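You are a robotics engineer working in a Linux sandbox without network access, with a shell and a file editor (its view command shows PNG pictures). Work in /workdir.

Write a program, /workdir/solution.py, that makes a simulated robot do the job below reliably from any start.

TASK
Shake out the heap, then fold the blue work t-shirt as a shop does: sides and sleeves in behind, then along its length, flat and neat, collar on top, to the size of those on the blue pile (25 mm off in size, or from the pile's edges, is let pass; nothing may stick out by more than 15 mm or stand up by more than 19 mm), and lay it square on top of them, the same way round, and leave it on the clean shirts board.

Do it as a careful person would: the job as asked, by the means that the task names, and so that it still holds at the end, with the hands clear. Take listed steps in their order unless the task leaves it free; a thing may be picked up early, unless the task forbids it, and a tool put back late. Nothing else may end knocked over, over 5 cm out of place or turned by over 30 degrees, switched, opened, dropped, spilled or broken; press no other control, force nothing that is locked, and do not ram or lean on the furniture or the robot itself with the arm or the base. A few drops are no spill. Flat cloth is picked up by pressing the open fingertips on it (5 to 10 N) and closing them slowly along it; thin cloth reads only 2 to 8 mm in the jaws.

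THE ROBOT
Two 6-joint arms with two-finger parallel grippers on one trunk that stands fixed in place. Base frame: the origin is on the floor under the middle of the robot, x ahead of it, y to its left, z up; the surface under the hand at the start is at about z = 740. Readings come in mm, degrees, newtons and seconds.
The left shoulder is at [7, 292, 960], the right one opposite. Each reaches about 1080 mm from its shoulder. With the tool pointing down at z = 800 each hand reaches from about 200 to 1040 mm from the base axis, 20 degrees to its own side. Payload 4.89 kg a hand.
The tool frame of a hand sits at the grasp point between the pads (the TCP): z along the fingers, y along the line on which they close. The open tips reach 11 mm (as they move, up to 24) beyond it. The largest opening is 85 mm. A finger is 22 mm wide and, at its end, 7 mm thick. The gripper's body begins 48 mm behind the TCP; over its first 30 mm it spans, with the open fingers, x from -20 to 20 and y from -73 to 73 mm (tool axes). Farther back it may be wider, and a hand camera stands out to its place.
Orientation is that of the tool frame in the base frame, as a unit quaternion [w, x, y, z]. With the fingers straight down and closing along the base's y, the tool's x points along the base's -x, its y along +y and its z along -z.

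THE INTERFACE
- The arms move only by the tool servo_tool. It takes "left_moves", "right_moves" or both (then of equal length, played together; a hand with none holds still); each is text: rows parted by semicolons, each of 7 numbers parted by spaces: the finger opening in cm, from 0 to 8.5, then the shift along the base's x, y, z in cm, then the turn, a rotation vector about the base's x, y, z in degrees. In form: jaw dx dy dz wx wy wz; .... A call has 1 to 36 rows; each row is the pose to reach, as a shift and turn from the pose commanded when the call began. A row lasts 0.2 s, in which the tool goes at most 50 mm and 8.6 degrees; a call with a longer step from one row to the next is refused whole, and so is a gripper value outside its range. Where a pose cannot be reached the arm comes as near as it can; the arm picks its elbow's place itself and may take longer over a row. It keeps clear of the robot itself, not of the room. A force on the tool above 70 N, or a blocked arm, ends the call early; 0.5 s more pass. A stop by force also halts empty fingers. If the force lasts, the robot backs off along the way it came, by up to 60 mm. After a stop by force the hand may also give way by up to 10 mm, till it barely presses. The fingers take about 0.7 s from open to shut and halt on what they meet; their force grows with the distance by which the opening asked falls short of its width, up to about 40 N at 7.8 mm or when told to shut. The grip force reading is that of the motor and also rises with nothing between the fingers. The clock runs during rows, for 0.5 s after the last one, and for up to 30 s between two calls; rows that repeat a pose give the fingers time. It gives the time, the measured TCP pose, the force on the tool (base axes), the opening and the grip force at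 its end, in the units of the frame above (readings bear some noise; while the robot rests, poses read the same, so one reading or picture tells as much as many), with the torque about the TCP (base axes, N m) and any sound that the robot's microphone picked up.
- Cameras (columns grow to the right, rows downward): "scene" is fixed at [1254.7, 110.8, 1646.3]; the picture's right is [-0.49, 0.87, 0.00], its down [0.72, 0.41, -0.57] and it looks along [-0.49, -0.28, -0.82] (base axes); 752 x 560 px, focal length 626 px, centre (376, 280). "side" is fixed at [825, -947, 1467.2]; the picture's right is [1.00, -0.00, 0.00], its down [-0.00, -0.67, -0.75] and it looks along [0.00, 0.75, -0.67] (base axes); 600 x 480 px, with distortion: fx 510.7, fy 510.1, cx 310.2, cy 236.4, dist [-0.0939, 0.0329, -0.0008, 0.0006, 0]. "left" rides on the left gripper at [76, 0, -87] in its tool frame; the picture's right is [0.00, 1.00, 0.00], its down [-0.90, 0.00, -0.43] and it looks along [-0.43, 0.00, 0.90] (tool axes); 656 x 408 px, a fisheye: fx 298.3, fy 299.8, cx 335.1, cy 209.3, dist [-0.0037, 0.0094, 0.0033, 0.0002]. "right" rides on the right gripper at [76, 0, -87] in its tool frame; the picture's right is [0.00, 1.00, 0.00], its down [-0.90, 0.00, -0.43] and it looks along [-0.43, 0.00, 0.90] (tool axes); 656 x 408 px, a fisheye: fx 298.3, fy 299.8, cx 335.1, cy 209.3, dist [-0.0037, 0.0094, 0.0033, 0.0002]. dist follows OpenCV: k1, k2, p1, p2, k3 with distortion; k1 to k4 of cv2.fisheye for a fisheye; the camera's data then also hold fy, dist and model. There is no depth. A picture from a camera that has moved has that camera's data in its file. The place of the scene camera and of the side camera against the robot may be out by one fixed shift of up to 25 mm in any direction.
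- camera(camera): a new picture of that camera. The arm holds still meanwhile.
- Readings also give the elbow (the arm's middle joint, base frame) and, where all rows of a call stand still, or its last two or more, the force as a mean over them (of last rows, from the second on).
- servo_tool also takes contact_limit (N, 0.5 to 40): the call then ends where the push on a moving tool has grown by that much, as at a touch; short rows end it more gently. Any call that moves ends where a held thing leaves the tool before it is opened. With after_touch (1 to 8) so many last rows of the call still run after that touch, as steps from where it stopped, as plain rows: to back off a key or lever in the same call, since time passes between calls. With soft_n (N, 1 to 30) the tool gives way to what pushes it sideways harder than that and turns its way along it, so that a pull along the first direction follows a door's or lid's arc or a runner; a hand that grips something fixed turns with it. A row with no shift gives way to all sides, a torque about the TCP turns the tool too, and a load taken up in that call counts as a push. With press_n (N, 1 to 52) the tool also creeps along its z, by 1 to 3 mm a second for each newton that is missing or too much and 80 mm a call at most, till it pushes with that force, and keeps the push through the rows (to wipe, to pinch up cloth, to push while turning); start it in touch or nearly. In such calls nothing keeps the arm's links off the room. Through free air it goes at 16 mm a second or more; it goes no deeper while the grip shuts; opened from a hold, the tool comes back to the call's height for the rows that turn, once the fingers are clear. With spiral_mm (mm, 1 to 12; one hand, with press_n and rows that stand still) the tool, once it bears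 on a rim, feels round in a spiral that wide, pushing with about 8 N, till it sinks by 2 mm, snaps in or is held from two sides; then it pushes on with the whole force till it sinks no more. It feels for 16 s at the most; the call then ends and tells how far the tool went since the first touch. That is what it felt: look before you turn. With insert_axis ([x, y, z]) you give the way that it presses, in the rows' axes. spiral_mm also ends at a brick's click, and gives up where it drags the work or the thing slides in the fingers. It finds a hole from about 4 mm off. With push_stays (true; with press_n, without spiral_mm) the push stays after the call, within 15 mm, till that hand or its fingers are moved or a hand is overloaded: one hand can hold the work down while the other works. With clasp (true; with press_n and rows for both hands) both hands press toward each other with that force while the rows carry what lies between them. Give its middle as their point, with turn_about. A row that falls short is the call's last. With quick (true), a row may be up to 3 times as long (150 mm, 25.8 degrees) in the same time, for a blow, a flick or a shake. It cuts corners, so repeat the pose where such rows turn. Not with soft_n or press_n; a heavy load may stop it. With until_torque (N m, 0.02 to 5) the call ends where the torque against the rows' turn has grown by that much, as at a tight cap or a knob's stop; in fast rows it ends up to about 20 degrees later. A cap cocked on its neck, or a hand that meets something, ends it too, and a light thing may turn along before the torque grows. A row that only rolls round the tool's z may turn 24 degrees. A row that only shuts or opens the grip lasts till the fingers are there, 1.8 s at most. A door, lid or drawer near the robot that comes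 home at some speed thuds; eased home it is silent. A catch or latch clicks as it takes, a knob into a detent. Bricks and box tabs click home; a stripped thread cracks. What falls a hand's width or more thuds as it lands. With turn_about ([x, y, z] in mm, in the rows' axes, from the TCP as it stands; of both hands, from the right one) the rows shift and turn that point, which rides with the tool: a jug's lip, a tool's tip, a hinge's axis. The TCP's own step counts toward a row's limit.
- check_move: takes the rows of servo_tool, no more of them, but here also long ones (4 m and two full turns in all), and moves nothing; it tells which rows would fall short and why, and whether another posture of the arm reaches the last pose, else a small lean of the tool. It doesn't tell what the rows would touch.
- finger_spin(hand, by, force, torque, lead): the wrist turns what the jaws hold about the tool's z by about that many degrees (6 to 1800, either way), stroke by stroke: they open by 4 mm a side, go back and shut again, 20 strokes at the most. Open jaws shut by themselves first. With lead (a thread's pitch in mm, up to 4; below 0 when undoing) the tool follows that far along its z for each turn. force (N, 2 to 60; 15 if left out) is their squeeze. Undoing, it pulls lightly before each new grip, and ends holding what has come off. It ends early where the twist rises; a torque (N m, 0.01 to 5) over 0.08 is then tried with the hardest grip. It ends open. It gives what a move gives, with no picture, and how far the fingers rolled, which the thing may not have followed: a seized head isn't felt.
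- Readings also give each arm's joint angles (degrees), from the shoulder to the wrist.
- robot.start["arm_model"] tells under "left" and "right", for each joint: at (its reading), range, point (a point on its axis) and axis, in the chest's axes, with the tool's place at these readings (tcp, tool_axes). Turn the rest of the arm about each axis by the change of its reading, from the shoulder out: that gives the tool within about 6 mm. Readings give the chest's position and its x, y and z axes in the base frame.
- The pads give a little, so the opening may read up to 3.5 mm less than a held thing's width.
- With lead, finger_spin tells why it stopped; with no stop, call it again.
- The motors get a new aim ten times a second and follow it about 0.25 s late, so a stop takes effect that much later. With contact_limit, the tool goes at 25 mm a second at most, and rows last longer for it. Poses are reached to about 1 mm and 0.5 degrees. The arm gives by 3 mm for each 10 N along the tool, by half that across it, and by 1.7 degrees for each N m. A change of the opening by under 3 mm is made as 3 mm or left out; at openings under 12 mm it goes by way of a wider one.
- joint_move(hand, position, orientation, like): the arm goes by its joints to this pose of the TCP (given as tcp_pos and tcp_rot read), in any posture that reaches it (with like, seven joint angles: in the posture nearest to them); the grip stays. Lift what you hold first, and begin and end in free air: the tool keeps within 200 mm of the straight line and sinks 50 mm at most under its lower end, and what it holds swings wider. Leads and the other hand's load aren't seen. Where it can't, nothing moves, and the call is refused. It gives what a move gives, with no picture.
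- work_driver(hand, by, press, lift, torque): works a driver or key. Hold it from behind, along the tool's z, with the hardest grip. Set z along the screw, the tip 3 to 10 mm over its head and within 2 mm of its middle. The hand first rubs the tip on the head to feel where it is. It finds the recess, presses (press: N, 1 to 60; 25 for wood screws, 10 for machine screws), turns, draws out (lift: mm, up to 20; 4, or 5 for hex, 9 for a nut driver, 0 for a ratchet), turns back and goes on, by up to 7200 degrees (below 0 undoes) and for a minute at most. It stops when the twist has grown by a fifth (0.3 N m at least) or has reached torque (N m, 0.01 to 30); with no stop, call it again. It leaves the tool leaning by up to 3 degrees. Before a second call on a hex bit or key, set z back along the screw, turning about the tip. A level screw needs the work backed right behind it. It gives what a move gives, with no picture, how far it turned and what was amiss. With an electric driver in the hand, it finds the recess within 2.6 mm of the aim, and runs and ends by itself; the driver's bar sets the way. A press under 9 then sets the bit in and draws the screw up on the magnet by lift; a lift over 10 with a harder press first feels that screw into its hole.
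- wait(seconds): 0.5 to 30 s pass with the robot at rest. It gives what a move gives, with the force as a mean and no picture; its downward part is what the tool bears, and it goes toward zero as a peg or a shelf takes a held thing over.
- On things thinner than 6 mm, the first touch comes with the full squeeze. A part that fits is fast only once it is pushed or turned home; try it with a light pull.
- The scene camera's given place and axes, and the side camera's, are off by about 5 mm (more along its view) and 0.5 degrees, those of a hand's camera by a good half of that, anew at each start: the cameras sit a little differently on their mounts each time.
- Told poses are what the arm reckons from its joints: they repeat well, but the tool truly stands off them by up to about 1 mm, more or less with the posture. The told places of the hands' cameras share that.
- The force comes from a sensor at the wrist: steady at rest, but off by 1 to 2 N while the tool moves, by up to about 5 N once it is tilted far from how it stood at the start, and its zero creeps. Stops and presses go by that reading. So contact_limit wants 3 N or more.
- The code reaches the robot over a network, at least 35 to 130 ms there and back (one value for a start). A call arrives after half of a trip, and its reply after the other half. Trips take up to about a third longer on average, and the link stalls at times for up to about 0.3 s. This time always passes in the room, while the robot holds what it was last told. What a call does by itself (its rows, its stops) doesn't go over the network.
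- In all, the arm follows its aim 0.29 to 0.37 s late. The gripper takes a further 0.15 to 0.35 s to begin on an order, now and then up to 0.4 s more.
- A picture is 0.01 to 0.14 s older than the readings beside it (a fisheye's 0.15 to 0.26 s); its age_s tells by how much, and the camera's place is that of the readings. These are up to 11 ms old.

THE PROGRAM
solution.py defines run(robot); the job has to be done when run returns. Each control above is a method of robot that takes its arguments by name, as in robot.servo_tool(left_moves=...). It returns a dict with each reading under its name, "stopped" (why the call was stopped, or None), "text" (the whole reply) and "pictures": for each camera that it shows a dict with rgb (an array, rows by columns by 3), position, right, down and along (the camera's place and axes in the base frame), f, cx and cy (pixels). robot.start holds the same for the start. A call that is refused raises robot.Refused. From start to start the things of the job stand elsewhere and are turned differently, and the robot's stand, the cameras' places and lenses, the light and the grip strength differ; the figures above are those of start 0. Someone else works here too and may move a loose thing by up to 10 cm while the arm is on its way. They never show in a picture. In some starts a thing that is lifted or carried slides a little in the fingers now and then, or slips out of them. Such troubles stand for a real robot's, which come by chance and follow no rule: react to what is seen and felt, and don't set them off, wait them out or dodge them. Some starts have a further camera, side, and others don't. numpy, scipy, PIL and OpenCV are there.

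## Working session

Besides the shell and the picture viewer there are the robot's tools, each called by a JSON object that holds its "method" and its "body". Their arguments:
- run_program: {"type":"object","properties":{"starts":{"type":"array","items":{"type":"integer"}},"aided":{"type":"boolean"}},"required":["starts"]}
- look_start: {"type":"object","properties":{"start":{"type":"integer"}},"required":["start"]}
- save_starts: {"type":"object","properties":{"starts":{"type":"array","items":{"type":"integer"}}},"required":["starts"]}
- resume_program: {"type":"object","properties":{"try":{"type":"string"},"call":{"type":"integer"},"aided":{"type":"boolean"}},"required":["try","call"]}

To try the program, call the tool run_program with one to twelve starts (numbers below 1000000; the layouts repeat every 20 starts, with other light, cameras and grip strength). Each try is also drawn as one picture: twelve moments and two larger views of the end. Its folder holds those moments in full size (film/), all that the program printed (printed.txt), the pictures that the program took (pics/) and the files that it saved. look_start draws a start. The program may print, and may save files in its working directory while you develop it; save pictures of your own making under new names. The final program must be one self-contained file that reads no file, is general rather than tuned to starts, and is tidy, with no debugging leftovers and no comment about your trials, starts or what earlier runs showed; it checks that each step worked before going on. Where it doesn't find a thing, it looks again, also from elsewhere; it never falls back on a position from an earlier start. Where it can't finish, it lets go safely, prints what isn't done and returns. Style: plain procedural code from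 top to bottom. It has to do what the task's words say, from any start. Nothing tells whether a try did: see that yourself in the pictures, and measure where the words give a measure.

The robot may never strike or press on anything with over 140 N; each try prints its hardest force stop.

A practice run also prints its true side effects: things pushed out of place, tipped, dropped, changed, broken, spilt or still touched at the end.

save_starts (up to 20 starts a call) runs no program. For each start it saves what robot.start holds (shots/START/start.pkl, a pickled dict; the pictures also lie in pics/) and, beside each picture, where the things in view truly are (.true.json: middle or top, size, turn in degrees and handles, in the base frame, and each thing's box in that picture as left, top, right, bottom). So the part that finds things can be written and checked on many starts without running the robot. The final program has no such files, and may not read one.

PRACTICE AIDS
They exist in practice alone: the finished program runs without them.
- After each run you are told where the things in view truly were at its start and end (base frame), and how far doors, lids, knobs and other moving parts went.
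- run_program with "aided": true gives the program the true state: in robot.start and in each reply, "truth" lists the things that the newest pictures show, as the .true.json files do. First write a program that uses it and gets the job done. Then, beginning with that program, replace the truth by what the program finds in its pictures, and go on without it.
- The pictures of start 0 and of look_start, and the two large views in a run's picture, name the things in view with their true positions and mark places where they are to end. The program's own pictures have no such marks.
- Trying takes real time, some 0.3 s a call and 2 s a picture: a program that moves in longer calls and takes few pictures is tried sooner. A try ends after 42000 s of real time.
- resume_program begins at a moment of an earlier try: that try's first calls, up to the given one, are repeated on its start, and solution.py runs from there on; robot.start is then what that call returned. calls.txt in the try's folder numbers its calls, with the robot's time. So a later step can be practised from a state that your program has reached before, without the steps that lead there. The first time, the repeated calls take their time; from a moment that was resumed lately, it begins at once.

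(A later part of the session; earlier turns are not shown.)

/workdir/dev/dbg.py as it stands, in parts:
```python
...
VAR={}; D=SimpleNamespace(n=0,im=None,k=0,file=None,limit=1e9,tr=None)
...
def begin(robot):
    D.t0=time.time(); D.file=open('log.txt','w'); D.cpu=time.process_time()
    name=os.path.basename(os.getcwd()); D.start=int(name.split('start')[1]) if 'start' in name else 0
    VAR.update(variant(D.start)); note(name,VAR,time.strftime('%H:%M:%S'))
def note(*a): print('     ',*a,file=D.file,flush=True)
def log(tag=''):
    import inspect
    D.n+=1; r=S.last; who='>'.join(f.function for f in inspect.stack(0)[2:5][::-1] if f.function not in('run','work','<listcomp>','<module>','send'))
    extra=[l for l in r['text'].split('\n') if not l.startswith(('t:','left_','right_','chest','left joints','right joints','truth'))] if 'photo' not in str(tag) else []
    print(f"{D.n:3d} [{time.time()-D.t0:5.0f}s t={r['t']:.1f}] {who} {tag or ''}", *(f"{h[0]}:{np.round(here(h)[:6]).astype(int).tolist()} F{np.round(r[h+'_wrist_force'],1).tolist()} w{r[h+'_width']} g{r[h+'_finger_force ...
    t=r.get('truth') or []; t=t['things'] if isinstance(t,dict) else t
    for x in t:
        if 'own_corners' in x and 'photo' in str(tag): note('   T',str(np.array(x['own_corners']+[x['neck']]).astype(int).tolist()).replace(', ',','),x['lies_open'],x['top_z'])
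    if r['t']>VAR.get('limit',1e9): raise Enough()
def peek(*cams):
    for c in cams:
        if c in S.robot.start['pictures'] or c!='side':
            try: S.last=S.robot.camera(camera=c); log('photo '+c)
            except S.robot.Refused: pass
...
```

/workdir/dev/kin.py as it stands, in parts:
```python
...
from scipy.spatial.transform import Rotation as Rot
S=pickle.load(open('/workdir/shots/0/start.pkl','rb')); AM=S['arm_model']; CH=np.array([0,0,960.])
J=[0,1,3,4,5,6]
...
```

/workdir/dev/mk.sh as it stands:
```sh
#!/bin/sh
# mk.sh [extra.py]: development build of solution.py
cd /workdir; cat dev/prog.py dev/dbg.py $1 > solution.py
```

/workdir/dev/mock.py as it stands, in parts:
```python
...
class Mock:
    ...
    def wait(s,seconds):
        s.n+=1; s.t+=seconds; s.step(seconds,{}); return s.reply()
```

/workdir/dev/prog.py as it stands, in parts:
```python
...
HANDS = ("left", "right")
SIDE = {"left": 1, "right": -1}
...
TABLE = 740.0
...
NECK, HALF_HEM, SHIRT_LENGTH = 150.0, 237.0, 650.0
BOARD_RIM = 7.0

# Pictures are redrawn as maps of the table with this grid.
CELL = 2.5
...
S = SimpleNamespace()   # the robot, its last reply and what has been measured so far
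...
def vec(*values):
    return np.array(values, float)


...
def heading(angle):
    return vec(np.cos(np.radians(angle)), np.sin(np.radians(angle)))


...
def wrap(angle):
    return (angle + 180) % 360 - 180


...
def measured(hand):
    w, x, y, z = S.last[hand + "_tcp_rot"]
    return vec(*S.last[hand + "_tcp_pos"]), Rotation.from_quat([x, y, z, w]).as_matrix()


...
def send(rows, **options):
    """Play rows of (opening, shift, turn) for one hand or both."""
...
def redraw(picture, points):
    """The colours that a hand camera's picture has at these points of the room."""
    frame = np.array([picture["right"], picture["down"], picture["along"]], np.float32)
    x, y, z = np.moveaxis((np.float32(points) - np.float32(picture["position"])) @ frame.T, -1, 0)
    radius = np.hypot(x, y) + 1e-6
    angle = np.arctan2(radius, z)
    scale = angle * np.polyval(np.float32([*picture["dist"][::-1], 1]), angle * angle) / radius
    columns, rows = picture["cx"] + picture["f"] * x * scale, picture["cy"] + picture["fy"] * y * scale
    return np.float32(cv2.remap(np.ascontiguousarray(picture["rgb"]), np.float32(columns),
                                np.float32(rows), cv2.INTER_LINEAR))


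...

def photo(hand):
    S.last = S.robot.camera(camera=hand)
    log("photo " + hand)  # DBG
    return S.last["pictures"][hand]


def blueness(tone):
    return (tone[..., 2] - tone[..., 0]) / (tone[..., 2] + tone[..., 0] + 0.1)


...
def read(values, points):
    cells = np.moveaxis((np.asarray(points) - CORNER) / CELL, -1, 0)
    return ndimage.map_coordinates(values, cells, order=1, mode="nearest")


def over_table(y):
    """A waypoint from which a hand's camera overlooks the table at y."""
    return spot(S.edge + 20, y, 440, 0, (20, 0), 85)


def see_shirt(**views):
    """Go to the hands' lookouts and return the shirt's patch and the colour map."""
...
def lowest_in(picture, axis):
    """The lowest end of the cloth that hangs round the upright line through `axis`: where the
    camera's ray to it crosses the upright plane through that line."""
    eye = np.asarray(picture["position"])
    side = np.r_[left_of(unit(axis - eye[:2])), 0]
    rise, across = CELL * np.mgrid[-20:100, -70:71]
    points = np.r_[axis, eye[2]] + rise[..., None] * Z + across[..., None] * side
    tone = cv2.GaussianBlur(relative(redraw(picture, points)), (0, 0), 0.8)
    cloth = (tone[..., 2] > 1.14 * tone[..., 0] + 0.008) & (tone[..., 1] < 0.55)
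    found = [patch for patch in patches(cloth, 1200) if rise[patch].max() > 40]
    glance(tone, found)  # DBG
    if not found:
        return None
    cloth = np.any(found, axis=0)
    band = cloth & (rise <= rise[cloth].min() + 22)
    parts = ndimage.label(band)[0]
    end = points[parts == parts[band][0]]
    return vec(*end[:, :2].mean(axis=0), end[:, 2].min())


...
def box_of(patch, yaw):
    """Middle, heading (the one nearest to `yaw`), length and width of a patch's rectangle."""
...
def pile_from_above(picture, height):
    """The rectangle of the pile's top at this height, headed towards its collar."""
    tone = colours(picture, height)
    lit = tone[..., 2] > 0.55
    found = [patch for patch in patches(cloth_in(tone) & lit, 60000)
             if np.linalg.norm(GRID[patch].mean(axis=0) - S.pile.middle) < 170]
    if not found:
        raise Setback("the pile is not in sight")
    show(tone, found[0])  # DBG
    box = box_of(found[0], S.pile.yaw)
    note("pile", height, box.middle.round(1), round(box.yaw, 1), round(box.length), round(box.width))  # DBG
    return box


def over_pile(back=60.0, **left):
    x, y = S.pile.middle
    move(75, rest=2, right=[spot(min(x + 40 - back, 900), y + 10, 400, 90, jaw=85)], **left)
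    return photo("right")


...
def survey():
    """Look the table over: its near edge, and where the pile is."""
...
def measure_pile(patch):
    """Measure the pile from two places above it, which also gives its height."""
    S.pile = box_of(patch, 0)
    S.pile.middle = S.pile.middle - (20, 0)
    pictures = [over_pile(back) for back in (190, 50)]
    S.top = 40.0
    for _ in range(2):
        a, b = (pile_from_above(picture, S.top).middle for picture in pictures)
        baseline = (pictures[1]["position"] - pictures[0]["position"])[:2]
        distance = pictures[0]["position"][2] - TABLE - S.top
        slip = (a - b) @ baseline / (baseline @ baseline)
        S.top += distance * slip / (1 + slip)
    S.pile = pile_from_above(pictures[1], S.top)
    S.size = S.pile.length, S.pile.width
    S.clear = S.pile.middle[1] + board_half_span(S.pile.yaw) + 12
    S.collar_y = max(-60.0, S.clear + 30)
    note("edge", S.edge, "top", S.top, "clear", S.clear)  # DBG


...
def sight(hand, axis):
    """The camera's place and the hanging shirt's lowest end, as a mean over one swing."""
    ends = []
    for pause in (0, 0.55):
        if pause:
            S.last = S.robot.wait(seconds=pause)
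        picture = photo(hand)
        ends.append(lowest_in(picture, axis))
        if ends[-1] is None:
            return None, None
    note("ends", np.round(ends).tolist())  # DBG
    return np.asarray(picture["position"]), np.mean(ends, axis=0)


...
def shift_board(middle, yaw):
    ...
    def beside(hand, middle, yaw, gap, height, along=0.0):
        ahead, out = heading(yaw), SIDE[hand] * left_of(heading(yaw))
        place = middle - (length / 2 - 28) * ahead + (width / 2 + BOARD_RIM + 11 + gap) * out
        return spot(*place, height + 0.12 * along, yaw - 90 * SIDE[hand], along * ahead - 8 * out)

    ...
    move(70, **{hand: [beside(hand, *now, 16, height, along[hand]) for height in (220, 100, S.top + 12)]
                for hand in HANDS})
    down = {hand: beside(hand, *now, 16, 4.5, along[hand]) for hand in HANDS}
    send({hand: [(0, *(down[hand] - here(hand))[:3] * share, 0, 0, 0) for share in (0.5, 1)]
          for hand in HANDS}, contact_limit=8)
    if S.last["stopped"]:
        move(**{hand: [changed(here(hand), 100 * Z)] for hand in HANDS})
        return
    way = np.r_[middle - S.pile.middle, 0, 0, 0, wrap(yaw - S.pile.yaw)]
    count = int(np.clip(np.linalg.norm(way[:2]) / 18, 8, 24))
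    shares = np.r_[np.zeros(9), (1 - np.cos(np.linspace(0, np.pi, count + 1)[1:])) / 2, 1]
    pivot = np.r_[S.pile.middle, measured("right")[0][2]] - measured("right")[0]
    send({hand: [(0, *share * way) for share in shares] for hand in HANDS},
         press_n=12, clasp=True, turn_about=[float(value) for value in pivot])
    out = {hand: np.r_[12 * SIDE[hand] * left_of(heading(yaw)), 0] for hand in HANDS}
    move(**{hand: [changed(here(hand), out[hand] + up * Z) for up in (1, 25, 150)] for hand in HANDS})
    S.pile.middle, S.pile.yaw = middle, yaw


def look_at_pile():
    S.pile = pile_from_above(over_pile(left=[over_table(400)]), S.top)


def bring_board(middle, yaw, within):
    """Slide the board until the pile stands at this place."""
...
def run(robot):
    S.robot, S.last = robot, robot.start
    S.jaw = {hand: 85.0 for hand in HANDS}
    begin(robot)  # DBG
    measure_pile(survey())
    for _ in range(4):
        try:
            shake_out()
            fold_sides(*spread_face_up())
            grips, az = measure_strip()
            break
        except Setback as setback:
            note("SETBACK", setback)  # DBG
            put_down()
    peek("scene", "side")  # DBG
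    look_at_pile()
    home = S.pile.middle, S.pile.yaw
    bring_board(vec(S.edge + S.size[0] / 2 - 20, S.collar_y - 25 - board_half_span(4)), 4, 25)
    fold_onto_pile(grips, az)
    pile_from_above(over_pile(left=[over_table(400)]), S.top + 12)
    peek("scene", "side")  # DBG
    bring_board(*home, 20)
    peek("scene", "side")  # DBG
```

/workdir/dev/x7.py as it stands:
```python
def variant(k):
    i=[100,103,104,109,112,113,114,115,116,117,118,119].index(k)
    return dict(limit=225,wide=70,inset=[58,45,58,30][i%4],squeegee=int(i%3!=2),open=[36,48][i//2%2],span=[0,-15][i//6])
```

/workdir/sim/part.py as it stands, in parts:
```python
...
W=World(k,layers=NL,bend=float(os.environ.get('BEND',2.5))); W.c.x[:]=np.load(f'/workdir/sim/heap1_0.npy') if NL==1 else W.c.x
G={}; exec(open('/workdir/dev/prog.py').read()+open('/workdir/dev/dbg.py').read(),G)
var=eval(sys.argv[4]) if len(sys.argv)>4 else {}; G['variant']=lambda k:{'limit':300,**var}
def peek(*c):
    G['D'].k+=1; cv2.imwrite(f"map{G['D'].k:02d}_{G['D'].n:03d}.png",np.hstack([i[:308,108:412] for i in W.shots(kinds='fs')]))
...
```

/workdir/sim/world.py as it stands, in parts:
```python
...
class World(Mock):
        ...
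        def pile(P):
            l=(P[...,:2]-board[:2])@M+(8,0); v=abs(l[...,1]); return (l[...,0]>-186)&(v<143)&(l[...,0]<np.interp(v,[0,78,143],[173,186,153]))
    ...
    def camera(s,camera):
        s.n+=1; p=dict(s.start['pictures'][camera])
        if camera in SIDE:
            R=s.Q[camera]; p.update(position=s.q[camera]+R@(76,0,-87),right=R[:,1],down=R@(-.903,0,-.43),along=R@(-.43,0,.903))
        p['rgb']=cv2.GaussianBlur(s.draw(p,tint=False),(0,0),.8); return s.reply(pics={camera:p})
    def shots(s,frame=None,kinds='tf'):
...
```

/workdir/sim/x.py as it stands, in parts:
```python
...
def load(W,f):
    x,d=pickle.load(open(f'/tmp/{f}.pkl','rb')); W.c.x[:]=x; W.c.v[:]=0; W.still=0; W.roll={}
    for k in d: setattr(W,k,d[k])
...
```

```bash
cd /workdir; python3 - <<'E'
import pickle
s=pickle.load(open('shots/0/start.pkl','rb')); print({k:type(v).__name__ for k,v in s.items()}); print({k:type(v).__name__ for k,v in s['pictures']['right'].items()})
s=open('dev/prog.py').read()
old=s[s.index('def photo(hand):'):s.index('def blueness(')]
s=s.replace(old,'''def photo(hand):
    reply = S.robot.camera(camera=hand)
    log("photo " + hand, reply)  # DBG
    return {**reply["pictures"][hand], "position": vec(*reply["pictures"][hand]["position"])}


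''').replace('np.asarray(picture["position"])','picture["position"]')
open('dev/prog.py','w').write(s)
s=open('dev/dbg.py').read()
s=s.replace("def log(tag=''):","def log(tag='',cam=None):").replace("D.n+=1; r=S.last;","D.n+=1; r={**S.last,**(cam or {})};").replace("S.last=S.robot.camera(camera=c); log('photo '+c)","log('photo '+c,S.robot.camera(camera=c))")
s=s.replace("""    print(f"{D.n:3d} [""","""    if cam: print(f"{D.n:3d} {tag}",file=D.file,flush=True)
    else: print(f"{D.n:3d} [""")
open('dev/dbg.py','w').write(s)
s=open('sim/world.py').read()
s=s.replace("return s.reply(pics={camera:p})","return {k:v for k,v in s.reply(pics={camera:p}).items() if k in('pictures','text','stopped','truth')}")
open('sim/world.py','w').write(s)
s=open('dev/prog.py').read()
s=s.replace("            S.last = S.robot.wait(seconds=pause)\n","            S.last = S.robot.wait(seconds=pause)\n            log('wait')  # DBG\n")
open('dev/prog.py','w').write(s)
E
(TAG=q BEND=0.8 timeout 570 python3 sim/part.py 12 1 1 "{'inset':60}" 2>&1 | cut -c1-220) & (timeout 570 python3 sim/whole.py 13 0 1 "{'diag':600,'inset':45,'limit':40}" 2>&1 | cut -c1-220); wait; tail -5 /tmp/w/0_start13/log.txt;  sh dev/mk.sh dev/x7.py
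```

```text
{'stopped': 'NoneType', 'text': 'str', 't': 'float', 'left_tcp_pos': 'list', 'left_tcp_rot': 'list', 'left_wrist_force': 'list', 'left_ft_torque': 'list', 'left_width': 'float', 'left_finger_force': 'float', 'left_joint angles': 'list', 'left_elbow': 'list', 'right_tcp_pos': 'list', 'right_tcp_rot': 'list', 'right_wrist_force': 'list', 'right_ft_torque': 'list', 'right_width': 'float', 'right_finger_force': 'float', 'right_joint angles': 'list', 'right_elbow': 'list', 'chest position': 'list', 'chest axes': 'list', 'pictures': 'dict', 'arm_model': 'dict'}
{'position': 'ndarray', 'right': 'ndarray', 'down': 'ndarray', 'along': 'ndarray', 'f': 'float', 'cx': 'float', 'cy': 'float', 'fy': 'float', 'dist': 'ndarray', 'model': 'str', 'age_s': 'float', 'rgb': 'ndarray'}
t 41 board [ 887. -447.   -9.] along -398.0 -239.0 across 225.0 388.0 top 1685.0
clasp gaps [16.7, 16.3]
WARN call 27 of 13 rows {('right', 'arms3-4'): (23, 8)} {'left': [842.0, 324.0, 768.0], 'right': [668.0, 324.0, 769.0]}
WARN call 32 of 4 rows {('right', 'close'): (215, 3)} {'left': [534.0, -165.0, 847.0], 'right': [549.0, -353.0, 844.0]}
WARN call 33 of 2 rows {('right', 'close'): (216, 0)} {'left': [534.0, -165.0, 917.0], 'right': [549.0, -353.0, 914.0]}
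clasp gaps [16.5, 16.5]
t 82 board [ 924. -447.    9.] along -194.0 188.0 across -162.0 135.0 top 850.0
      ends [[632.0, -131.0, 984.0], [644.0, -114.0, 984.0]]
      end [ 661. -143.  987.] share 1.11
 41 [   97s t=41.0] take_diagonal>take_lowest>move  l:[677,-154,271,-35,74,-52] F[0.0,-0.0,-0.0] w85.0 g0 r:[645,-100,930,45,59,32] F[-0.0,0.0,-1.7] w3.0 g38
      time limit
      end 09:37:17 cpu 81.3
```

```bash
cd /workdir; cat > dev/x8.py <<'E'
def work(robot):
    S.robot, S.last = robot, robot.start
    S.jaw = {hand: 85.0 for hand in HANDS}
    begin(robot)
    measure_pile(survey())
    see_shirt(left=520, right=60)
    look_at_pile()
    home = S.pile.middle, S.pile.yaw
    bring_board(vec(S.edge + S.size[0] / 2 - 20, -310), 4, 25)
    peek("scene")
    bring_board(*home, 20)
E
sh dev/mk.sh dev/x8.py
```

```text
(no output)
```

{"method": "run_program", "body": {"starts": [100,109,112,114], "aided": true}}

```text
start 100: the program ran to its end; ended at 73 s after 36 calls; force stops 0; side effects: none; picture: runs/008_start100/film.png
truly, at the start (base frame, mm): clean shirts board top [945.0, -379.0, 781.0], turned -76.0 degrees; blue work t-shirt middle [823.0, 37.0, 784.0], its own corners (two of the hem, then the upper outer ends) [[917.0, 45.0, 743.0], [813.0, 19.0, 742.0], [904.0, 162.0, 752.0], [892.0, -22.0, 741.0]], the middle of its top edge [714.0, 69.0, 744.0], 12% lying open; folded work t-shirt middle [936.0, -378.0, 778.0], turned -74.0 degrees; folded work t-shirt middle [951.0, -379.0, 758.0], turned -77.0 degrees; clean shirts board middle [945.0, -379.0, 744.0], turned -76.0 degrees
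truly, at the end (base frame, mm): clean shirts board top [945.0, -382.0, 781.0], turned -75.0 degrees; blue work t-shirt middle [823.0, 37.0, 784.0], its own corners (two of the hem, then the upper outer ends) [[917.0, 45.0, 743.0], [813.0, 19.0, 742.0], [904.0, 162.0, 752.0], [892.0, -22.0, 741.0]], the middle of its top edge [714.0, 69.0, 744.0], 12% lying open; folded work t-shirt middle [935.0, -379.0, 778.0], turned -74.0 degrees; folded work t-shirt middle [951.0, -381.0, 758.0], turned -76.0 degrees; clean shirts board middle [945.0, -382.0, 744.0], turned -75.0 degrees

start 109: the program ran to its end; ended at 75 s after 36 calls; force stops 0; side effects: none; picture: runs/008_start109/film.png
truly, at the start (base frame, mm): clean shirts board top [919.0, -438.0, 781.0], turned -102.0 degrees; blue work t-shirt middle [807.0, 83.0, 784.0], its own corners (two of the hem, then the upper outer ends) [[713.0, 75.0, 743.0], [817.0, 101.0, 742.0], [726.0, -42.0, 752.0], [738.0, 142.0, 741.0]], the middle of its top edge [916.0, 51.0, 744.0], 12% lying open
truly, at the end (base frame, mm): clean shirts board top [921.0, -442.0, 781.0], turned -102.0 degrees; blue work t-shirt middle [807.0, 83.0, 784.0], its own corners (two of the hem, then the upper outer ends) [[713.0, 75.0, 743.0], [817.0, 101.0, 742.0], [726.0, -42.0, 752.0], [738.0, 142.0, 741.0]], the middle of its top edge [916.0, 51.0, 744.0], 12% lying open; folded work t-shirt middle [914.0, -436.0, 778.0], turned -101.0 degrees; folded work t-shirt middle [927.0, -445.0, 758.0], turned -104.0 degrees; clean shirts board middle [921.0, -442.0, 744.0], turned -102.0 degrees

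start 112: the program ran to its end; ended at 75 s after 36 calls; force stops 0; side effects: none; picture: runs/008_start112/film.png
truly, at the start (base frame, mm): clean shirts board top [923.0, -447.0, 781.0], turned -81.0 degrees; blue work t-shirt middle [823.0, 37.0, 784.0], its own corners (two of the hem, then the upper outer ends) [[917.0, 45.0, 743.0], [813.0, 19.0, 742.0], [904.0, 162.0, 752.0], [892.0, -22.0, 741.0]], the middle of its top edge [714.0, 69.0, 744.0], 12% lying open; folded work t-shirt middle [914.0, -444.0, 778.0], turned -79.0 degrees
truly, at the end (base frame, mm): clean shirts board top [926.0, -453.0, 781.0], turned -81.0 degrees; blue work t-shirt middle [823.0, 37.0, 784.0], its own corners (two of the hem, then the upper outer ends) [[917.0, 45.0, 743.0], [813.0, 19.0, 742.0], [904.0, 162.0, 752.0], [892.0, -22.0, 741.0]], the middle of its top edge [714.0, 69.0, 744.0], 12% lying open; folded work t-shirt middle [917.0, -450.0, 778.0], turned -80.0 degrees; folded work t-shirt middle [933.0, -446.0, 758.0], turned -83.0 degrees; clean shirts board middle [926.0, -453.0, 744.0], turned -81.0 degrees

start 114: the program ran to its end; ended at 74 s after 36 calls; force stops 0; side effects: none; picture: runs/008_start114/film.png
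truly, at the start (base frame, mm): clean shirts board top [877.0, -425.0, 781.0], turned -105.0 degrees; blue work t-shirt middle [823.0, 37.0, 784.0], its own corners (two of the hem, then the upper outer ends) [[917.0, 45.0, 743.0], [813.0, 19.0, 742.0], [904.0, 162.0, 752.0], [892.0, -22.0, 741.0]], the middle of its top edge [714.0, 69.0, 744.0], 12% lying open; folded work t-shirt middle [870.0, -419.0, 778.0], turned -103.0 degrees; folded work t-shirt middle [883.0, -426.0, 758.0], turned -106.0 degrees; clean shirts board middle [877.0, -425.0, 744.0], turned -105.0 degrees
truly, at the end (base frame, mm): clean shirts board top [877.0, -427.0, 781.0], turned -105.0 degrees; blue work t-shirt middle [823.0, 37.0, 784.0], its own corners (two of the hem, then the upper outer ends) [[917.0, 45.0, 743.0], [813.0, 19.0, 742.0], [904.0, 162.0, 752.0], [892.0, -22.0, 741.0]], the middle of its top edge [714.0, 69.0, 744.0], 12% lying open; folded work t-shirt middle [870.0, -420.0, 778.0], turned -103.0 degrees; folded work t-shirt middle [883.0, -427.0, 758.0], turned -106.0 degrees; clean shirts board middle [877.0, -427.0, 744.0], turned -105.0 degrees
```

```bash
cd /workdir; for k in 100 112; do grep -v '  T \|photo' runs/008_start$k/log.txt | cut -c1-330; done
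```

```text
      008_start100 {} 09:38:11
  1 [    5s t=2.1] survey>move {'quick': True} l:[560,480,440,0,20,0] F[-1.9,-0.3,0.0] w85.0 g0 r:[560,-149,460,0,18,0] F[-0.7,-0.5,0.7] w85.0 g0
  3 [   11s t=4.4] measure_pile>over_pile>move {'quick': True} l:[560,480,440,0,20,0] F[-2.1,-0.5,-0.4] w85.0 g0 r:[795,-394,400,90,0,0] F[0.2,0.1,0.2] w85.0 g0
  5 [   17s t=6.0] measure_pile>over_pile>move {'quick': True} l:[560,480,440,0,20,0] F[-1.8,-0.2,-0.1] w85.0 g0 r:[900,-394,401,90,10,0] F[-0.5,-0.3,0.5] w85.0 g0
      pile 40.0 [ 933.5 -382.8] 16.5 349 283
      pile 40.0 [ 933.6 -380.7] 16.5 352 283
      pile 39.1807703407403 [ 933.6 -381.8] 15.9 350 284
      pile 39.1807703407403 [ 934.  -380.3] 16.4 353 283
      pile 36.76092380061285 [ 933.5 -380.2] 16.5 354 285
      edge 592.5 top 36.76092380061285 clear -169.74577360588938
  7 [   26s t=9.1] see_shirt>move {'quick': True} l:[612,520,440,0,20,0] F[-1.9,0.0,-0.5] w85.0 g0 r:[612,60,440,0,20,0] F[-0.4,-0.7,1.2] w85.0 g0
 10 [   35s t=11.9] look_at_pile>over_pile>move {'quick': True} l:[613,400,440,0,20,0] F[-2.2,-0.4,-0.6] w85.0 g0 r:[900,-371,400,90,10,1] F[-0.5,-0.7,0.4] w85.0 g0
      pile 36.76092380061285 [ 933.8 -381.4] 16.5 354 285
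 12 [   45s t=15.7] bring_board>shift_board>move {'quick': True} l:[741,-255,50,-73,16,-4] F[-1.8,-0.6,-0.3] w0.0 g30 r:[842,-593,48,106,-2,8] F[-0.1,-0.4,-0.1] w0.0 g29
 13 [   50s t=18.1] bring_board>shift_board {'contact_limit': 8} l:[741,-254,6,-73,16,-4] F[-1.7,-0.4,0.4] w0.0 g29 r:[841,-593,5,106,-2,7] F[-0.2,-0.1,0.7] w0.0 g29
 14 [   64s t=22.8] bring_board>shift_board {'press_n': 12, 'clasp': True, 'turn_about': [91.54301757812505, 214.29237670898442, 0.0]} l:[594,-166,7,-86,15,-7] F[-1.1,-0.3,-0.1] w0.0 g29 r:[608,-474,6,94,0,8] F[-0.2,-0.6,0.0] w0.0 g28
 15 [   67s t=24.5] bring_board>shift_board>move  l:[593,-154,156,-86,15,-7] F[-1.3,-0.2,-0.2] w0.0 g29 r:[609,-487,154,94,0,8] F[0.0,-0.4,-0.5] w0.0 g28
 16 [   72s t=27.5] look_at_pile>over_pile>move {'quick': True} l:[612,400,441,0,20,0] F[-1.9,-0.5,-0.8] w85.0 g0 r:[729,-300,401,90,0,0] F[0.0,0.0,-0.2] w85.0 g0
      pile 36.76092380061285 [ 853.8 -340.8] 5.4 352 286
 18 [   80s t=30.9] bring_board>shift_board>move {'quick': True} l:[689,-180,48,-85,1,-8] F[0.2,-0.1,0.7] w0.0 g32 r:[723,-531,48,96,-1,8] F[-0.5,-0.1,-0.1] w0.0 g32
 19 [   85s t=33.5] bring_board>shift_board {'contact_limit': 8} l:[688,-179,5,-85,1,-8] F[-0.4,0.1,0.7] w0.0 g32 r:[722,-530,5,96,-1,8] F[-0.3,-0.2,0.3] w0.0 g32
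 20 [   98s t=37.8] bring_board>shift_board {'press_n': 12, 'clasp': True, 'turn_about': [131.0697143554687, 192.4685180664062, 0.0]} l:[591,-160,5,-86,1,-7] F[1.5,9.0,2.2] w0.0 g30 r:[613,-481,6,94,0,7] F[1.1,-11.7,0.5] w0.0 g30
 21 [  103s t=39.6] bring_board>shift_board>move  l:[589,-151,154,-86,1,-8] F[0.2,0.0,0.1] w0.0 g32 r:[612,-489,155,94,-1,8] F[-0.6,-0.5,-0.1] w0.0 g32
 22 [  108s t=42.5] look_at_pile>over_pile>move {'quick': True} l:[612,400,440,0,20,0] F[-1.9,-0.3,0.2] w84.7 g0 r:[730,-300,400,90,0,0] F[0.1,0.4,-0.3] w85.0 g0
      pile 36.76092380061285 [ 750.  -313.1] 4.1 357 285
 25 [  117s t=46.0] bring_board>shift_board>move {'quick': True} l:[589,-149,51,-86,15,-7] F[-1.7,-0.4,0.7] w0.0 g28 r:[614,-500,50,94,-1,8] F[-0.2,-0.4,0.9] w0.0 g23
 26 [  122s t=48.5] bring_board>shift_board {'contact_limit': 8} l:[589,-147,6,-86,15,-7] F[-1.0,-0.3,0.4] w0.0 g28 r:[614,-500,4,94,-1,8] F[-0.3,-0.3,0.4] w0.0 g23
 27 [  137s t=53.2] bring_board>shift_board {'press_n': 12, 'clasp': True, 'turn_about': [135.44449462890623, 190.47817382812502, 0.0]} l:[739,-256,5,-73,16,-3] F[-2.7,2.1,0.4] w0.0 g28 r:[844,-589,4,107,-2,8] F[-0.3,-0.2,0.3] w0.0 g23
 28 [  141s t=54.9] bring_board>shift_board>move  l:[735,-246,155,-73,16,-4] F[-1.2,-0.6,-0.7] w0.0 g28 r:[847,-601,154,107,-2,8] F[0.0,-0.2,-0.4] w0.0 g23
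 29 [  147s t=58.0] look_at_pile>over_pile>move {'quick': True} l:[613,400,440,0,20,0] F[-1.3,-0.5,-0.9] w85.0 g0 r:[900,-371,400,90,10,1] F[-0.5,-0.4,0.4] w85.0 g0
      pile 36.76092380061285 [ 865.1 -386.5] 14.6 357 285
 31 [  155s t=61.5] bring_board>shift_board>move {'quick': True} l:[676,-253,50,-75,16,-4] F[-1.0,-0.3,0.5] w0.0 g30 r:[766,-595,48,105,-2,8] F[-0.5,-0.3,-0.2] w0.0 g32
 32 [  161s t=64.0] bring_board>shift_board {'contact_limit': 8} l:[676,-253,7,-75,16,-4] F[-1.3,-0.5,0.3] w0.0 g30 r:[765,-595,5,105,-2,8] F[-0.2,-0.2,0.4] w0.0 g32
 33 [  175s t=68.3] bring_board>shift_board {'press_n': 12, 'clasp': True, 'turn_about': [99.71724853515627, 212.10885009765627, 0.0]} l:[746,-268,6,-74,16,-3] F[-8.5,11.5,2.7] w0.0 g30 r:[835,-578,6,106,-2,7] F[2.4,-12.0,0.2] w0.0 g30
 34 [  180s t=70.2] bring_board>shift_board>move  l:[743,-262,157,-74,17,-5] F[-1.6,-0.3,0.4] w0.0 g30 r:[838,-585,155,106,-2,8] F[-0.4,0.1,0.3] w0.0 g32
 35 [  185s t=73.3] look_at_pile>over_pile>move {'quick': True} l:[612,400,440,0,20,0] F[-1.7,-0.5,0.0] w84.7 g0 r:[900,-371,399,90,10,1] F[-0.7,-0.5,0.5] w85.0 g0
      pile 36.76092380061285 [ 933.2 -382.7] 16.7 355 285
      end 09:41:17 cpu 1.1
      008_start112 {} 09:38:11
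  1 [    4s t=2.4] survey>move {'quick': True} l:[560,480,441,0,20,0] F[-0.1,-0.6,-0.4] w85.1 g0 r:[560,-150,460,0,18,0] F[-0.4,0.3,0.1] w85.1 g0
  3 [   12s t=5.0] measure_pile>over_pile>move {'quick': True} l:[560,480,440,0,20,0] F[0.8,0.3,0.2] w85.1 g0 r:[765,-459,399,90,0,0] F[-0.7,-0.3,1.1] w85.1 g0
  5 [   18s t=6.7] measure_pile>over_pile>move {'quick': True} l:[560,480,440,0,20,0] F[0.0,-0.3,-0.2] w85.1 g0 r:[900,-458,400,90,10,0] F[-0.2,0.2,1.0] w85.1 g0
      pile 40.0 [ 908.9 -450.7] 11.3 348 282
      pile 40.0 [ 910.8 -448.8] 11.3 353 282
      pile 31.972131487562933 [ 911.2 -448.8] 11.1 354 286
      pile 31.972131487562933 [ 910.9 -447.2] 11.1 359 286
      pile 33.09600598554256 [ 911.2 -447.4] 11.1 358 286
      edge 592.5 top 33.09600598554256 clear -250.54510845699667
  7 [   26s t=9.8] see_shirt>move {'quick': True} l:[613,520,440,0,20,0] F[-0.4,-0.2,-0.1] w85.1 g0 r:[612,60,440,0,20,0] F[-0.2,0.3,0.7] w85.1 g0
 10 [   36s t=12.8] look_at_pile>over_pile>move {'quick': True} l:[612,400,440,0,20,0] F[0.9,0.6,-0.4] w85.1 g0 r:[891,-438,400,90,8,0] F[0.3,-0.3,0.5] w85.1 g0
      pile 33.09600598554256 [ 911.4 -448.8] 11.1 357 286
 12 [   45s t=16.5] bring_board>shift_board>move {'quick': True} l:[729,-305,49,-79,31,-2] F[1.3,-0.3,0.2] w0.0 g16 r:[797,-651,45,101,-2,8] F[-0.4,0.4,1.1] w0.0 g17
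 13 [   49s t=18.9] bring_board>shift_board {'contact_limit': 8} l:[729,-304,8,-79,31,-2] F[0.4,0.4,0.6] w0.0 g16 r:[797,-651,4,101,-2,8] F[-0.3,-0.4,0.6] w0.0 g16
 14 [   63s t=23.9] bring_board>shift_board {'press_n': 12, 'clasp': True, 'turn_about': [113.47866210937502, 205.46354370117183, 0.0]} l:[592,-164,8,-86,31,-6] F[0.8,0.9,-0.3] w0.0 g16 r:[610,-477,5,94,-1,8] F[0.0,-0.3,0.7] w0.0 g16
 15 [   67s t=25.7] bring_board>shift_board>move  l:[592,-151,158,-86,31,-6] F[0.8,0.6,-0.4] w0.0 g16 r:[610,-489,155,94,-1,8] F[-0.5,-0.6,0.1] w0.0 g17
 16 [   71s t=28.6] look_at_pile>over_pile>move {'quick': True} l:[612,400,440,0,20,0] F[0.0,0.6,-0.7] w84.7 g0 r:[732,-300,400,90,0,0] F[-0.4,0.1,-0.5] w85.1 g0
      pile 33.09600598554256 [ 838.2 -364.2] -7.1 356 285
 18 [   78s t=32.0] bring_board>shift_board>move {'quick': True} l:[710,-170,45,-97,-1,-8] F[1.0,-0.4,0.2] w0.0 g14 r:[667,-521,45,83,1,8] F[0.3,-0.4,1.4] w0.0 g17
 19 [   83s t=34.4] bring_board>shift_board {'contact_limit': 8} l:[710,-169,4,-97,-1,-8] F[1.9,-0.5,0.5] w0.0 g15 r:[666,-521,4,83,1,8] F[-0.5,-0.6,0.9] w0.0 g16
 20 [   96s t=38.8] bring_board>shift_board {'press_n': 12, 'clasp': True, 'turn_about': [172.73095703125, 160.24606933593748, 0.0]} l:[588,-160,4,-86,1,-7] F[2.7,13.6,2.1] w0.0 g10 r:[615,-480,4,94,0,7] F[-0.1,-14.0,1.0] w0.0 g11
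 21 [  101s t=40.5] bring_board>shift_board>move  l:[586,-152,155,-86,1,-8] F[-0.6,0.0,0.3] w0.0 g15 r:[616,-489,154,94,0,8] F[-1.0,-0.6,0.3] w0.0 g16
 22 [  105s t=43.5] look_at_pile>over_pile>move {'quick': True} l:[612,400,439,0,20,0] F[0.2,0.1,-0.6] w85.1 g0 r:[731,-300,400,90,0,0] F[-1.3,-0.2,0.4] w85.1 g0
      pile 33.09600598554256 [ 752.  -309.7] 5.7 360 286
 25 [  114s t=46.9] bring_board>shift_board>move {'quick': True} l:[584,-149,49,-84,31,-5] F[0.6,0.0,0.5] w0.0 g16 r:[620,-501,45,96,-1,8] F[-0.8,-0.3,0.5] w0.0 g17
 26 [  118s t=49.4] bring_board>shift_board {'contact_limit': 8} l:[585,-149,8,-84,31,-5] F[0.9,-0.7,0.5] w0.0 g16 r:[619,-501,5,96,-1,8] F[-0.6,-0.6,0.8] w0.0 g16
 27 [  133s t=54.3] bring_board>shift_board {'press_n': 12, 'clasp': True, 'turn_about': [132.56777343750002, 194.22171630859373, 0.0]} l:[729,-306,8,-79,31,-2] F[-0.5,2.0,1.4] w0.0 g16 r:[797,-649,4,101,-1,8] F[-1.4,0.6,1.1] w0.0 g17
 28 [  137s t=56.1] bring_board>shift_board>move  l:[726,-294,157,-79,31,-2] F[0.0,0.3,-0.2] w0.0 g15 r:[800,-661,155,101,-1,8] F[0.6,-0.5,0.0] w0.0 g16
 29 [  144s t=59.5] look_at_pile>over_pile>move {'quick': True} l:[612,399,440,0,20,0] F[0.6,-0.2,0.1] w85.1 g0 r:[891,-438,400,90,9,0] F[-0.3,-0.7,0.8] w85.1 g0
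      pile 33.09600598554256 [ 865. -430.] 18.4 359 286
 31 [  153s t=63.2] bring_board>shift_board>move {'quick': True} l:[666,-310,49,-71,31,2] F[0.1,0.7,0.7] w0.0 g16 r:[777,-646,45,109,-3,7] F[-0.9,-1.0,1.8] w0.0 g14
 32 [  158s t=65.6] bring_board>shift_board {'contact_limit': 8} l:[666,-310,8,-71,31,2] F[-0.1,0.5,0.0] w0.0 g16 r:[778,-645,4,109,-3,7] F[-0.2,-1.0,1.7] w0.0 g14
 33 [  171s t=70.0] bring_board>shift_board {'press_n': 12, 'clasp': True, 'turn_about': [86.10006103515627, 218.10000000000002, 0.0]} l:[735,-320,8,-79,31,-1] F[-5.8,12.7,3.3] w0.0 g17 r:[793,-638,5,102,-2,7] F[2.6,-11.9,0.9] w0.0 g10
 34 [  175s t=71.7] bring_board>shift_board>move  l:[734,-311,158,-79,31,-2] F[0.7,0.7,-0.6] w0.0 g17 r:[793,-644,154,101,-2,7] F[-0.9,-0.9,0.5] w0.0 g14
 35 [  180s t=75.2] look_at_pile>over_pile>move {'quick': True} l:[612,400,440,0,20,0] F[0.2,0.4,-0.3] w85.1 g0 r:[891,-438,401,90,9,0] F[-0.7,-0.8,0.7] w85.1 g0
      pile 33.09600598554256 [ 913.7 -456. ] 10.9 358 286
      end 09:41:13 cpu 1.1
```

```bash
cd /workdir; python3 - <<'E'
import cv2,glob,json,numpy as np
ims=[]
for k in(100,109,112,114):
    f=sorted(glob.glob(f'runs/008_start{k}/map*.png'))[5]; im=cv2.imread(f); ims.append(cv2.resize(im[20:250,350:600],None,fx=2,fy=2))
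a=np.hstack(ims); b=np.hstack([cv2.resize(cv2.imread(f),(1000,622)) for f in('runs/008_start100/pics/006_right.png','runs/008_start112/pics/004_right.png')])
cv2.imwrite('v/a.png',np.vstack([a,b]))
for t in json.load(open('shots/0/pics/000_scene.true.json'))['things']: print(t)
E
```

```text
[ WARN:0@0.106] global loadsave.cpp:275 findDecoder imread_('runs/008_start100/pics/006_right.png'): can't open/read file: check file path/integrity
Traceback (most recent call last):
  File "<stdin>", line 5, in <module>
cv2.error: OpenCV(4.12.0) /io/opencv/modules/imgproc/src/resize.cpp:4208: error: (-215:Assertion failed) !ssize.empty() in function 'resize'
```

View /workdir/v/a.png

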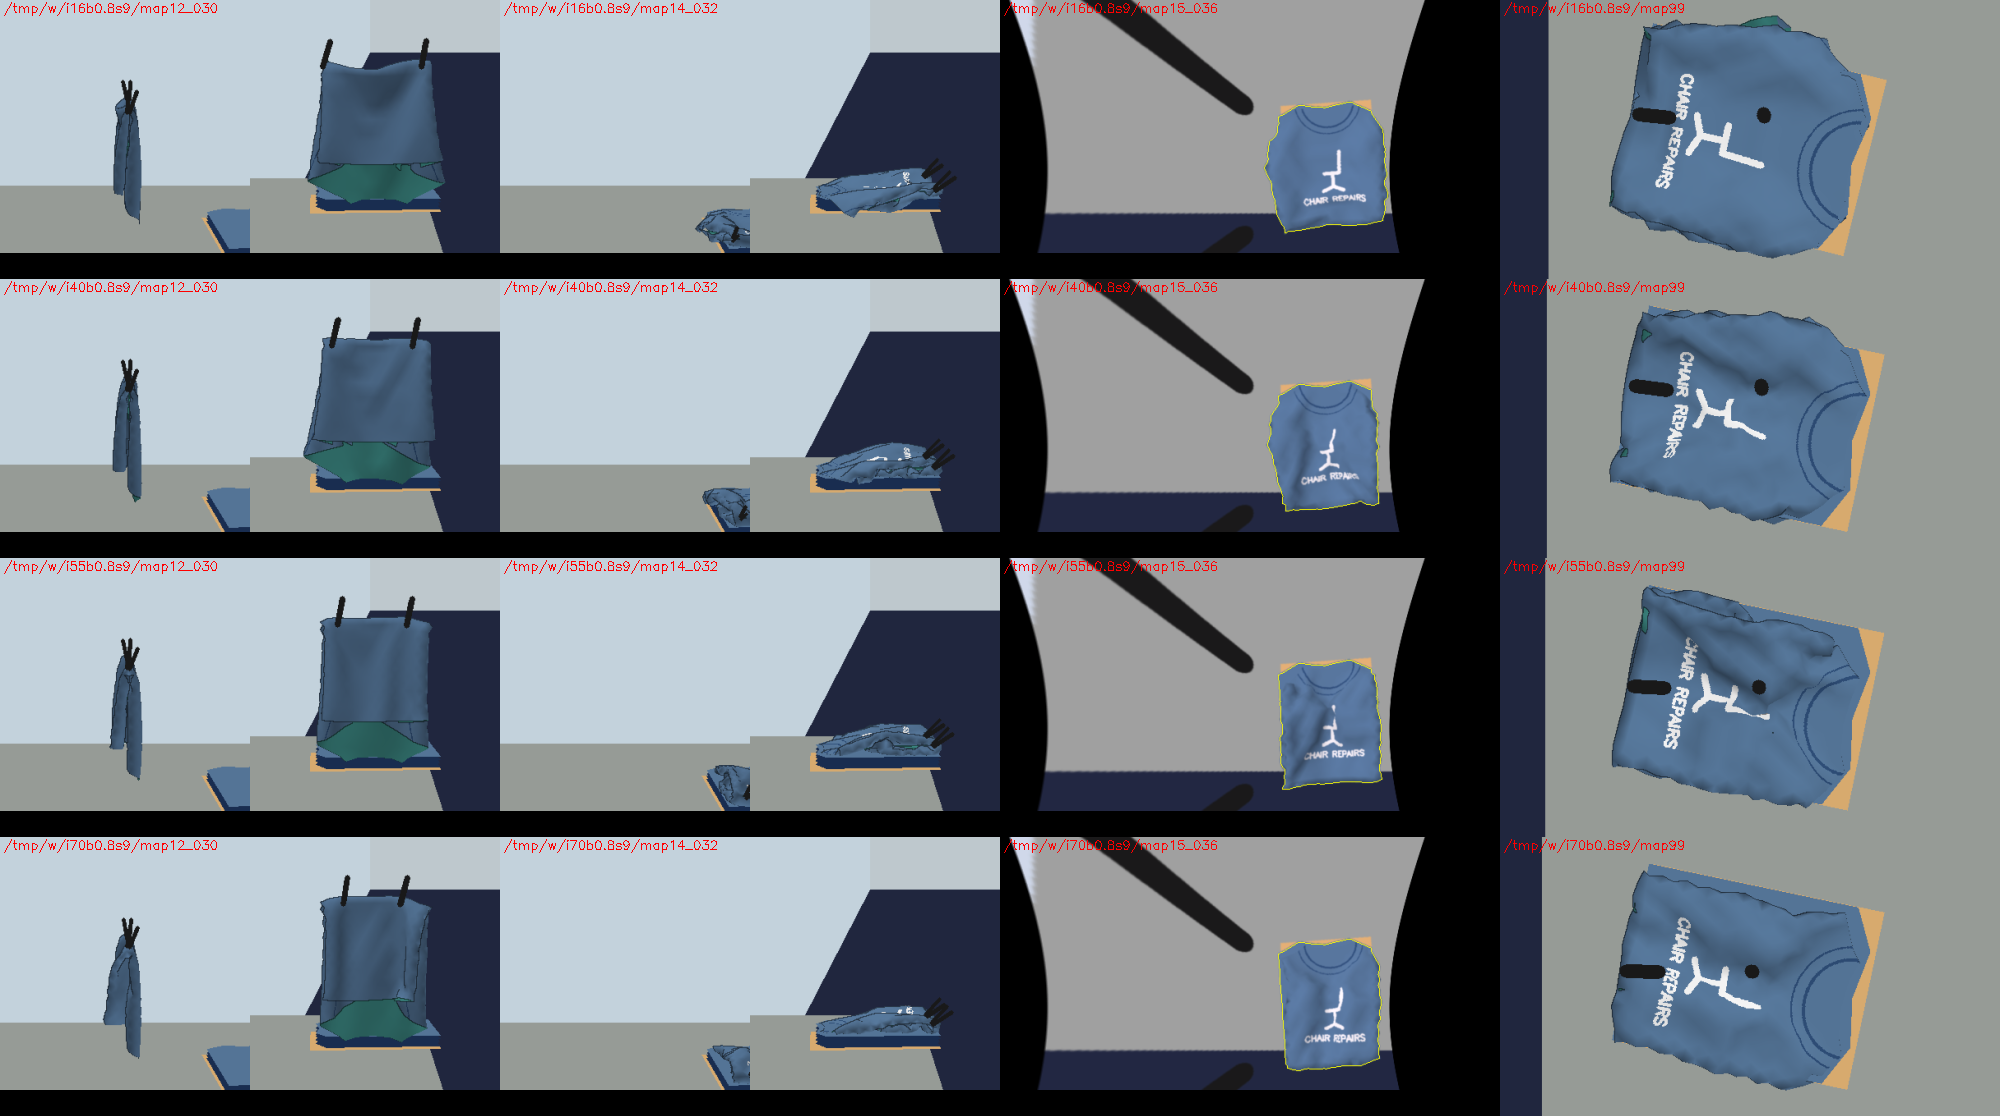

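```bash
cd /workdir; python3 - <<'E'
import cv2,glob,json,numpy as np
ims=[]
for k in(100,109,112,114):
    f=sorted(glob.glob(f'runs/008_start{k}/map*.png'))[5]; im=cv2.imread(f); ims.append(cv2.resize(im[20:250,350:600],None,fx=1.6,fy=1.6))
a=np.hstack(ims); b=np.hstack([cv2.resize(cv2.imread(sorted(glob.glob(f'runs/008_start{k}/pics/*right.png'))[i]),(800,498)) for k,i in((100,3),(112,2))])
cv2.imwrite('v/a.png',np.vstack([a,b]))
for t in json.load(open('shots/0/pics/000_scene.true.json'))['things']: print(t)
E
```

```text
{'name': 'clean shirts board', 'top': [945.0, -379.0, 781.0], 'size': [300.0, 390.0], 'yaw': -76.0}
{'name': 'blue work t-shirt', 'centre': [823.0, 37.0, 784.0], 'corners': [[889.0, 182.0, 747.0], [715.0, 109.0, 750.0], [760.0, -38.0, 801.0], [913.0, -33.0, 743.0]], 'top_z': 884.0, 'own_corners': [[917.0, 45.0, 743.0], [813.0, 19.0, 742.0], [904.0, 162.0, 752.0], [892.0, -22.0, 741.0]], 'lies_open': 0.12, 'neck': [714.0, 69.0, 744.0], 'box': [406, 292, 554, 464]}
{'name': 'folded work t-shirt', 'centre': [936.0, -378.0, 778.0], 'size': [286.0, 372.0, 20.0], 'yaw': -74.0, 'tilt': 0, 'foot_top_z': [769.0, 788.0], 'box': [94, 220, 322, 430]}
```

View /workdir/v/a.png

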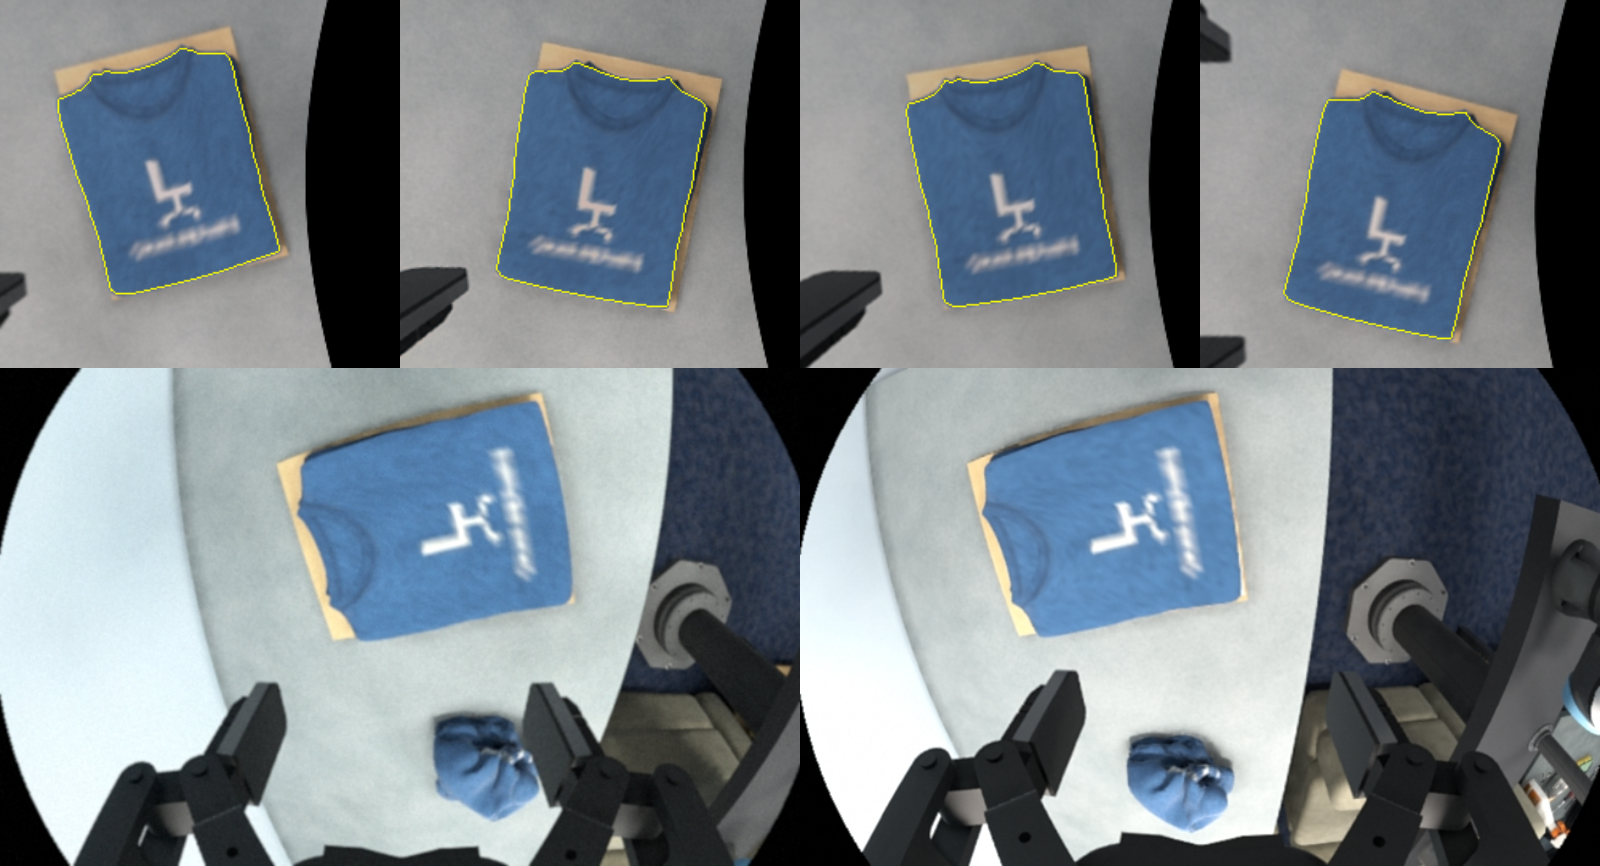

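```bash
cd /workdir; python3 - <<'E'
s=open('dev/prog.py').read()
s=s.replace("""    box = box_of(found[0], S.pile.yaw)
""","""    box = box_of(found[0], S.pile.yaw)
    box.length += COLLAR_TIPS
    box.middle += COLLAR_TIPS / 4 * heading(box.yaw)
""")
s=s.replace("BOARD_RIM = 7.0\n","BOARD_RIM = 7.0\nCOLLAR_TIPS = 14.0     # too thin to show in a folded shirt's outline\n")
s=s.replace("""    S.top = 40.0
    for _ in range(2):
        a, b = (pile_from_above(picture, S.top).middle for picture in pictures)
        baseline = (pictures[1]["position"] - pictures[0]["position"])[:2]
        distance = pictures[0]["position"][2] - TABLE - S.top
        slip = (a - b) @ baseline / (baseline @ baseline)
        S.top += distance * slip / (1 + slip)
    S.pile = pile_from_above(pictures[1], S.top)
""","""    S.rim = 40.0
    for _ in range(2):
        a, b = (pile_from_above(picture, S.rim).middle for picture in pictures)
        baseline = (pictures[1]["position"] - pictures[0]["position"])[:2]
        distance = pictures[0]["position"][2] - TABLE - S.rim
        slip = (a - b) @ baseline / (baseline @ baseline)
        S.rim += distance * slip / (1 + slip)
    S.pile, S.top = pile_from_above(pictures[1], S.rim), S.rim + 9
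""")
s=s.replace("S.pile = pile_from_above(over_pile(left=[over_table(400)]), S.top)","S.pile = pile_from_above(over_pile(left=[over_table(400)]), S.rim)")
s=s.replace("pile_from_above(over_pile(left=[over_table(400)]), S.top + 12)","pile_from_above(over_pile(left=[over_table(400)]), S.top + 6)")
s=s.replace("(length / 2 - 28) * ahead","(length / 2 - 42) * ahead")
old=s[s.index("    way = np.r_[middle - S.pile.middle, 0, 0, 0"):s.index("    out = {hand: np.r_[12 * SIDE")]
new='''    way = np.r_[middle - S.pile.middle, 0, 0, 0, wrap(yaw - S.pile.yaw)]
    count = int(np.clip(np.linalg.norm(way[:2]) / VAR['row'], 8, 30))
    shares = np.r_[(1 - np.cos(np.linspace(0, np.pi, count + 1)[1:])) / 2, 1]
    send({hand: [(0,) * 7] * 10 for hand in HANDS}, press_n=VAR['press'], clasp=True)
    pivot = np.r_[S.pile.middle, measured("right")[0][2]] - measured("right")[0]
    send({hand: [(0, *share * way) for share in shares] for hand in HANDS},
         turn_about=[float(value) for value in pivot], **(dict(press_n=VAR['press'], clasp=True) if VAR['clasp'] else {}))
'''
s=s.replace(old,new)
open('dev/prog.py','w').write(s)
E
cat >> dev/x8.py <<'E'
def variant(k):
    i=[100,109,112,114,120,129,132,134].index(k)
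    return dict(press=[12,20,20,20,12,28,28,20][i],clasp=[1,1,0,1,0,1,0,0][i],row=[18,18,18,9,18,18,18,12][i])
E
sh dev/mk.sh dev/x8.py
```

```text
(no output)
```

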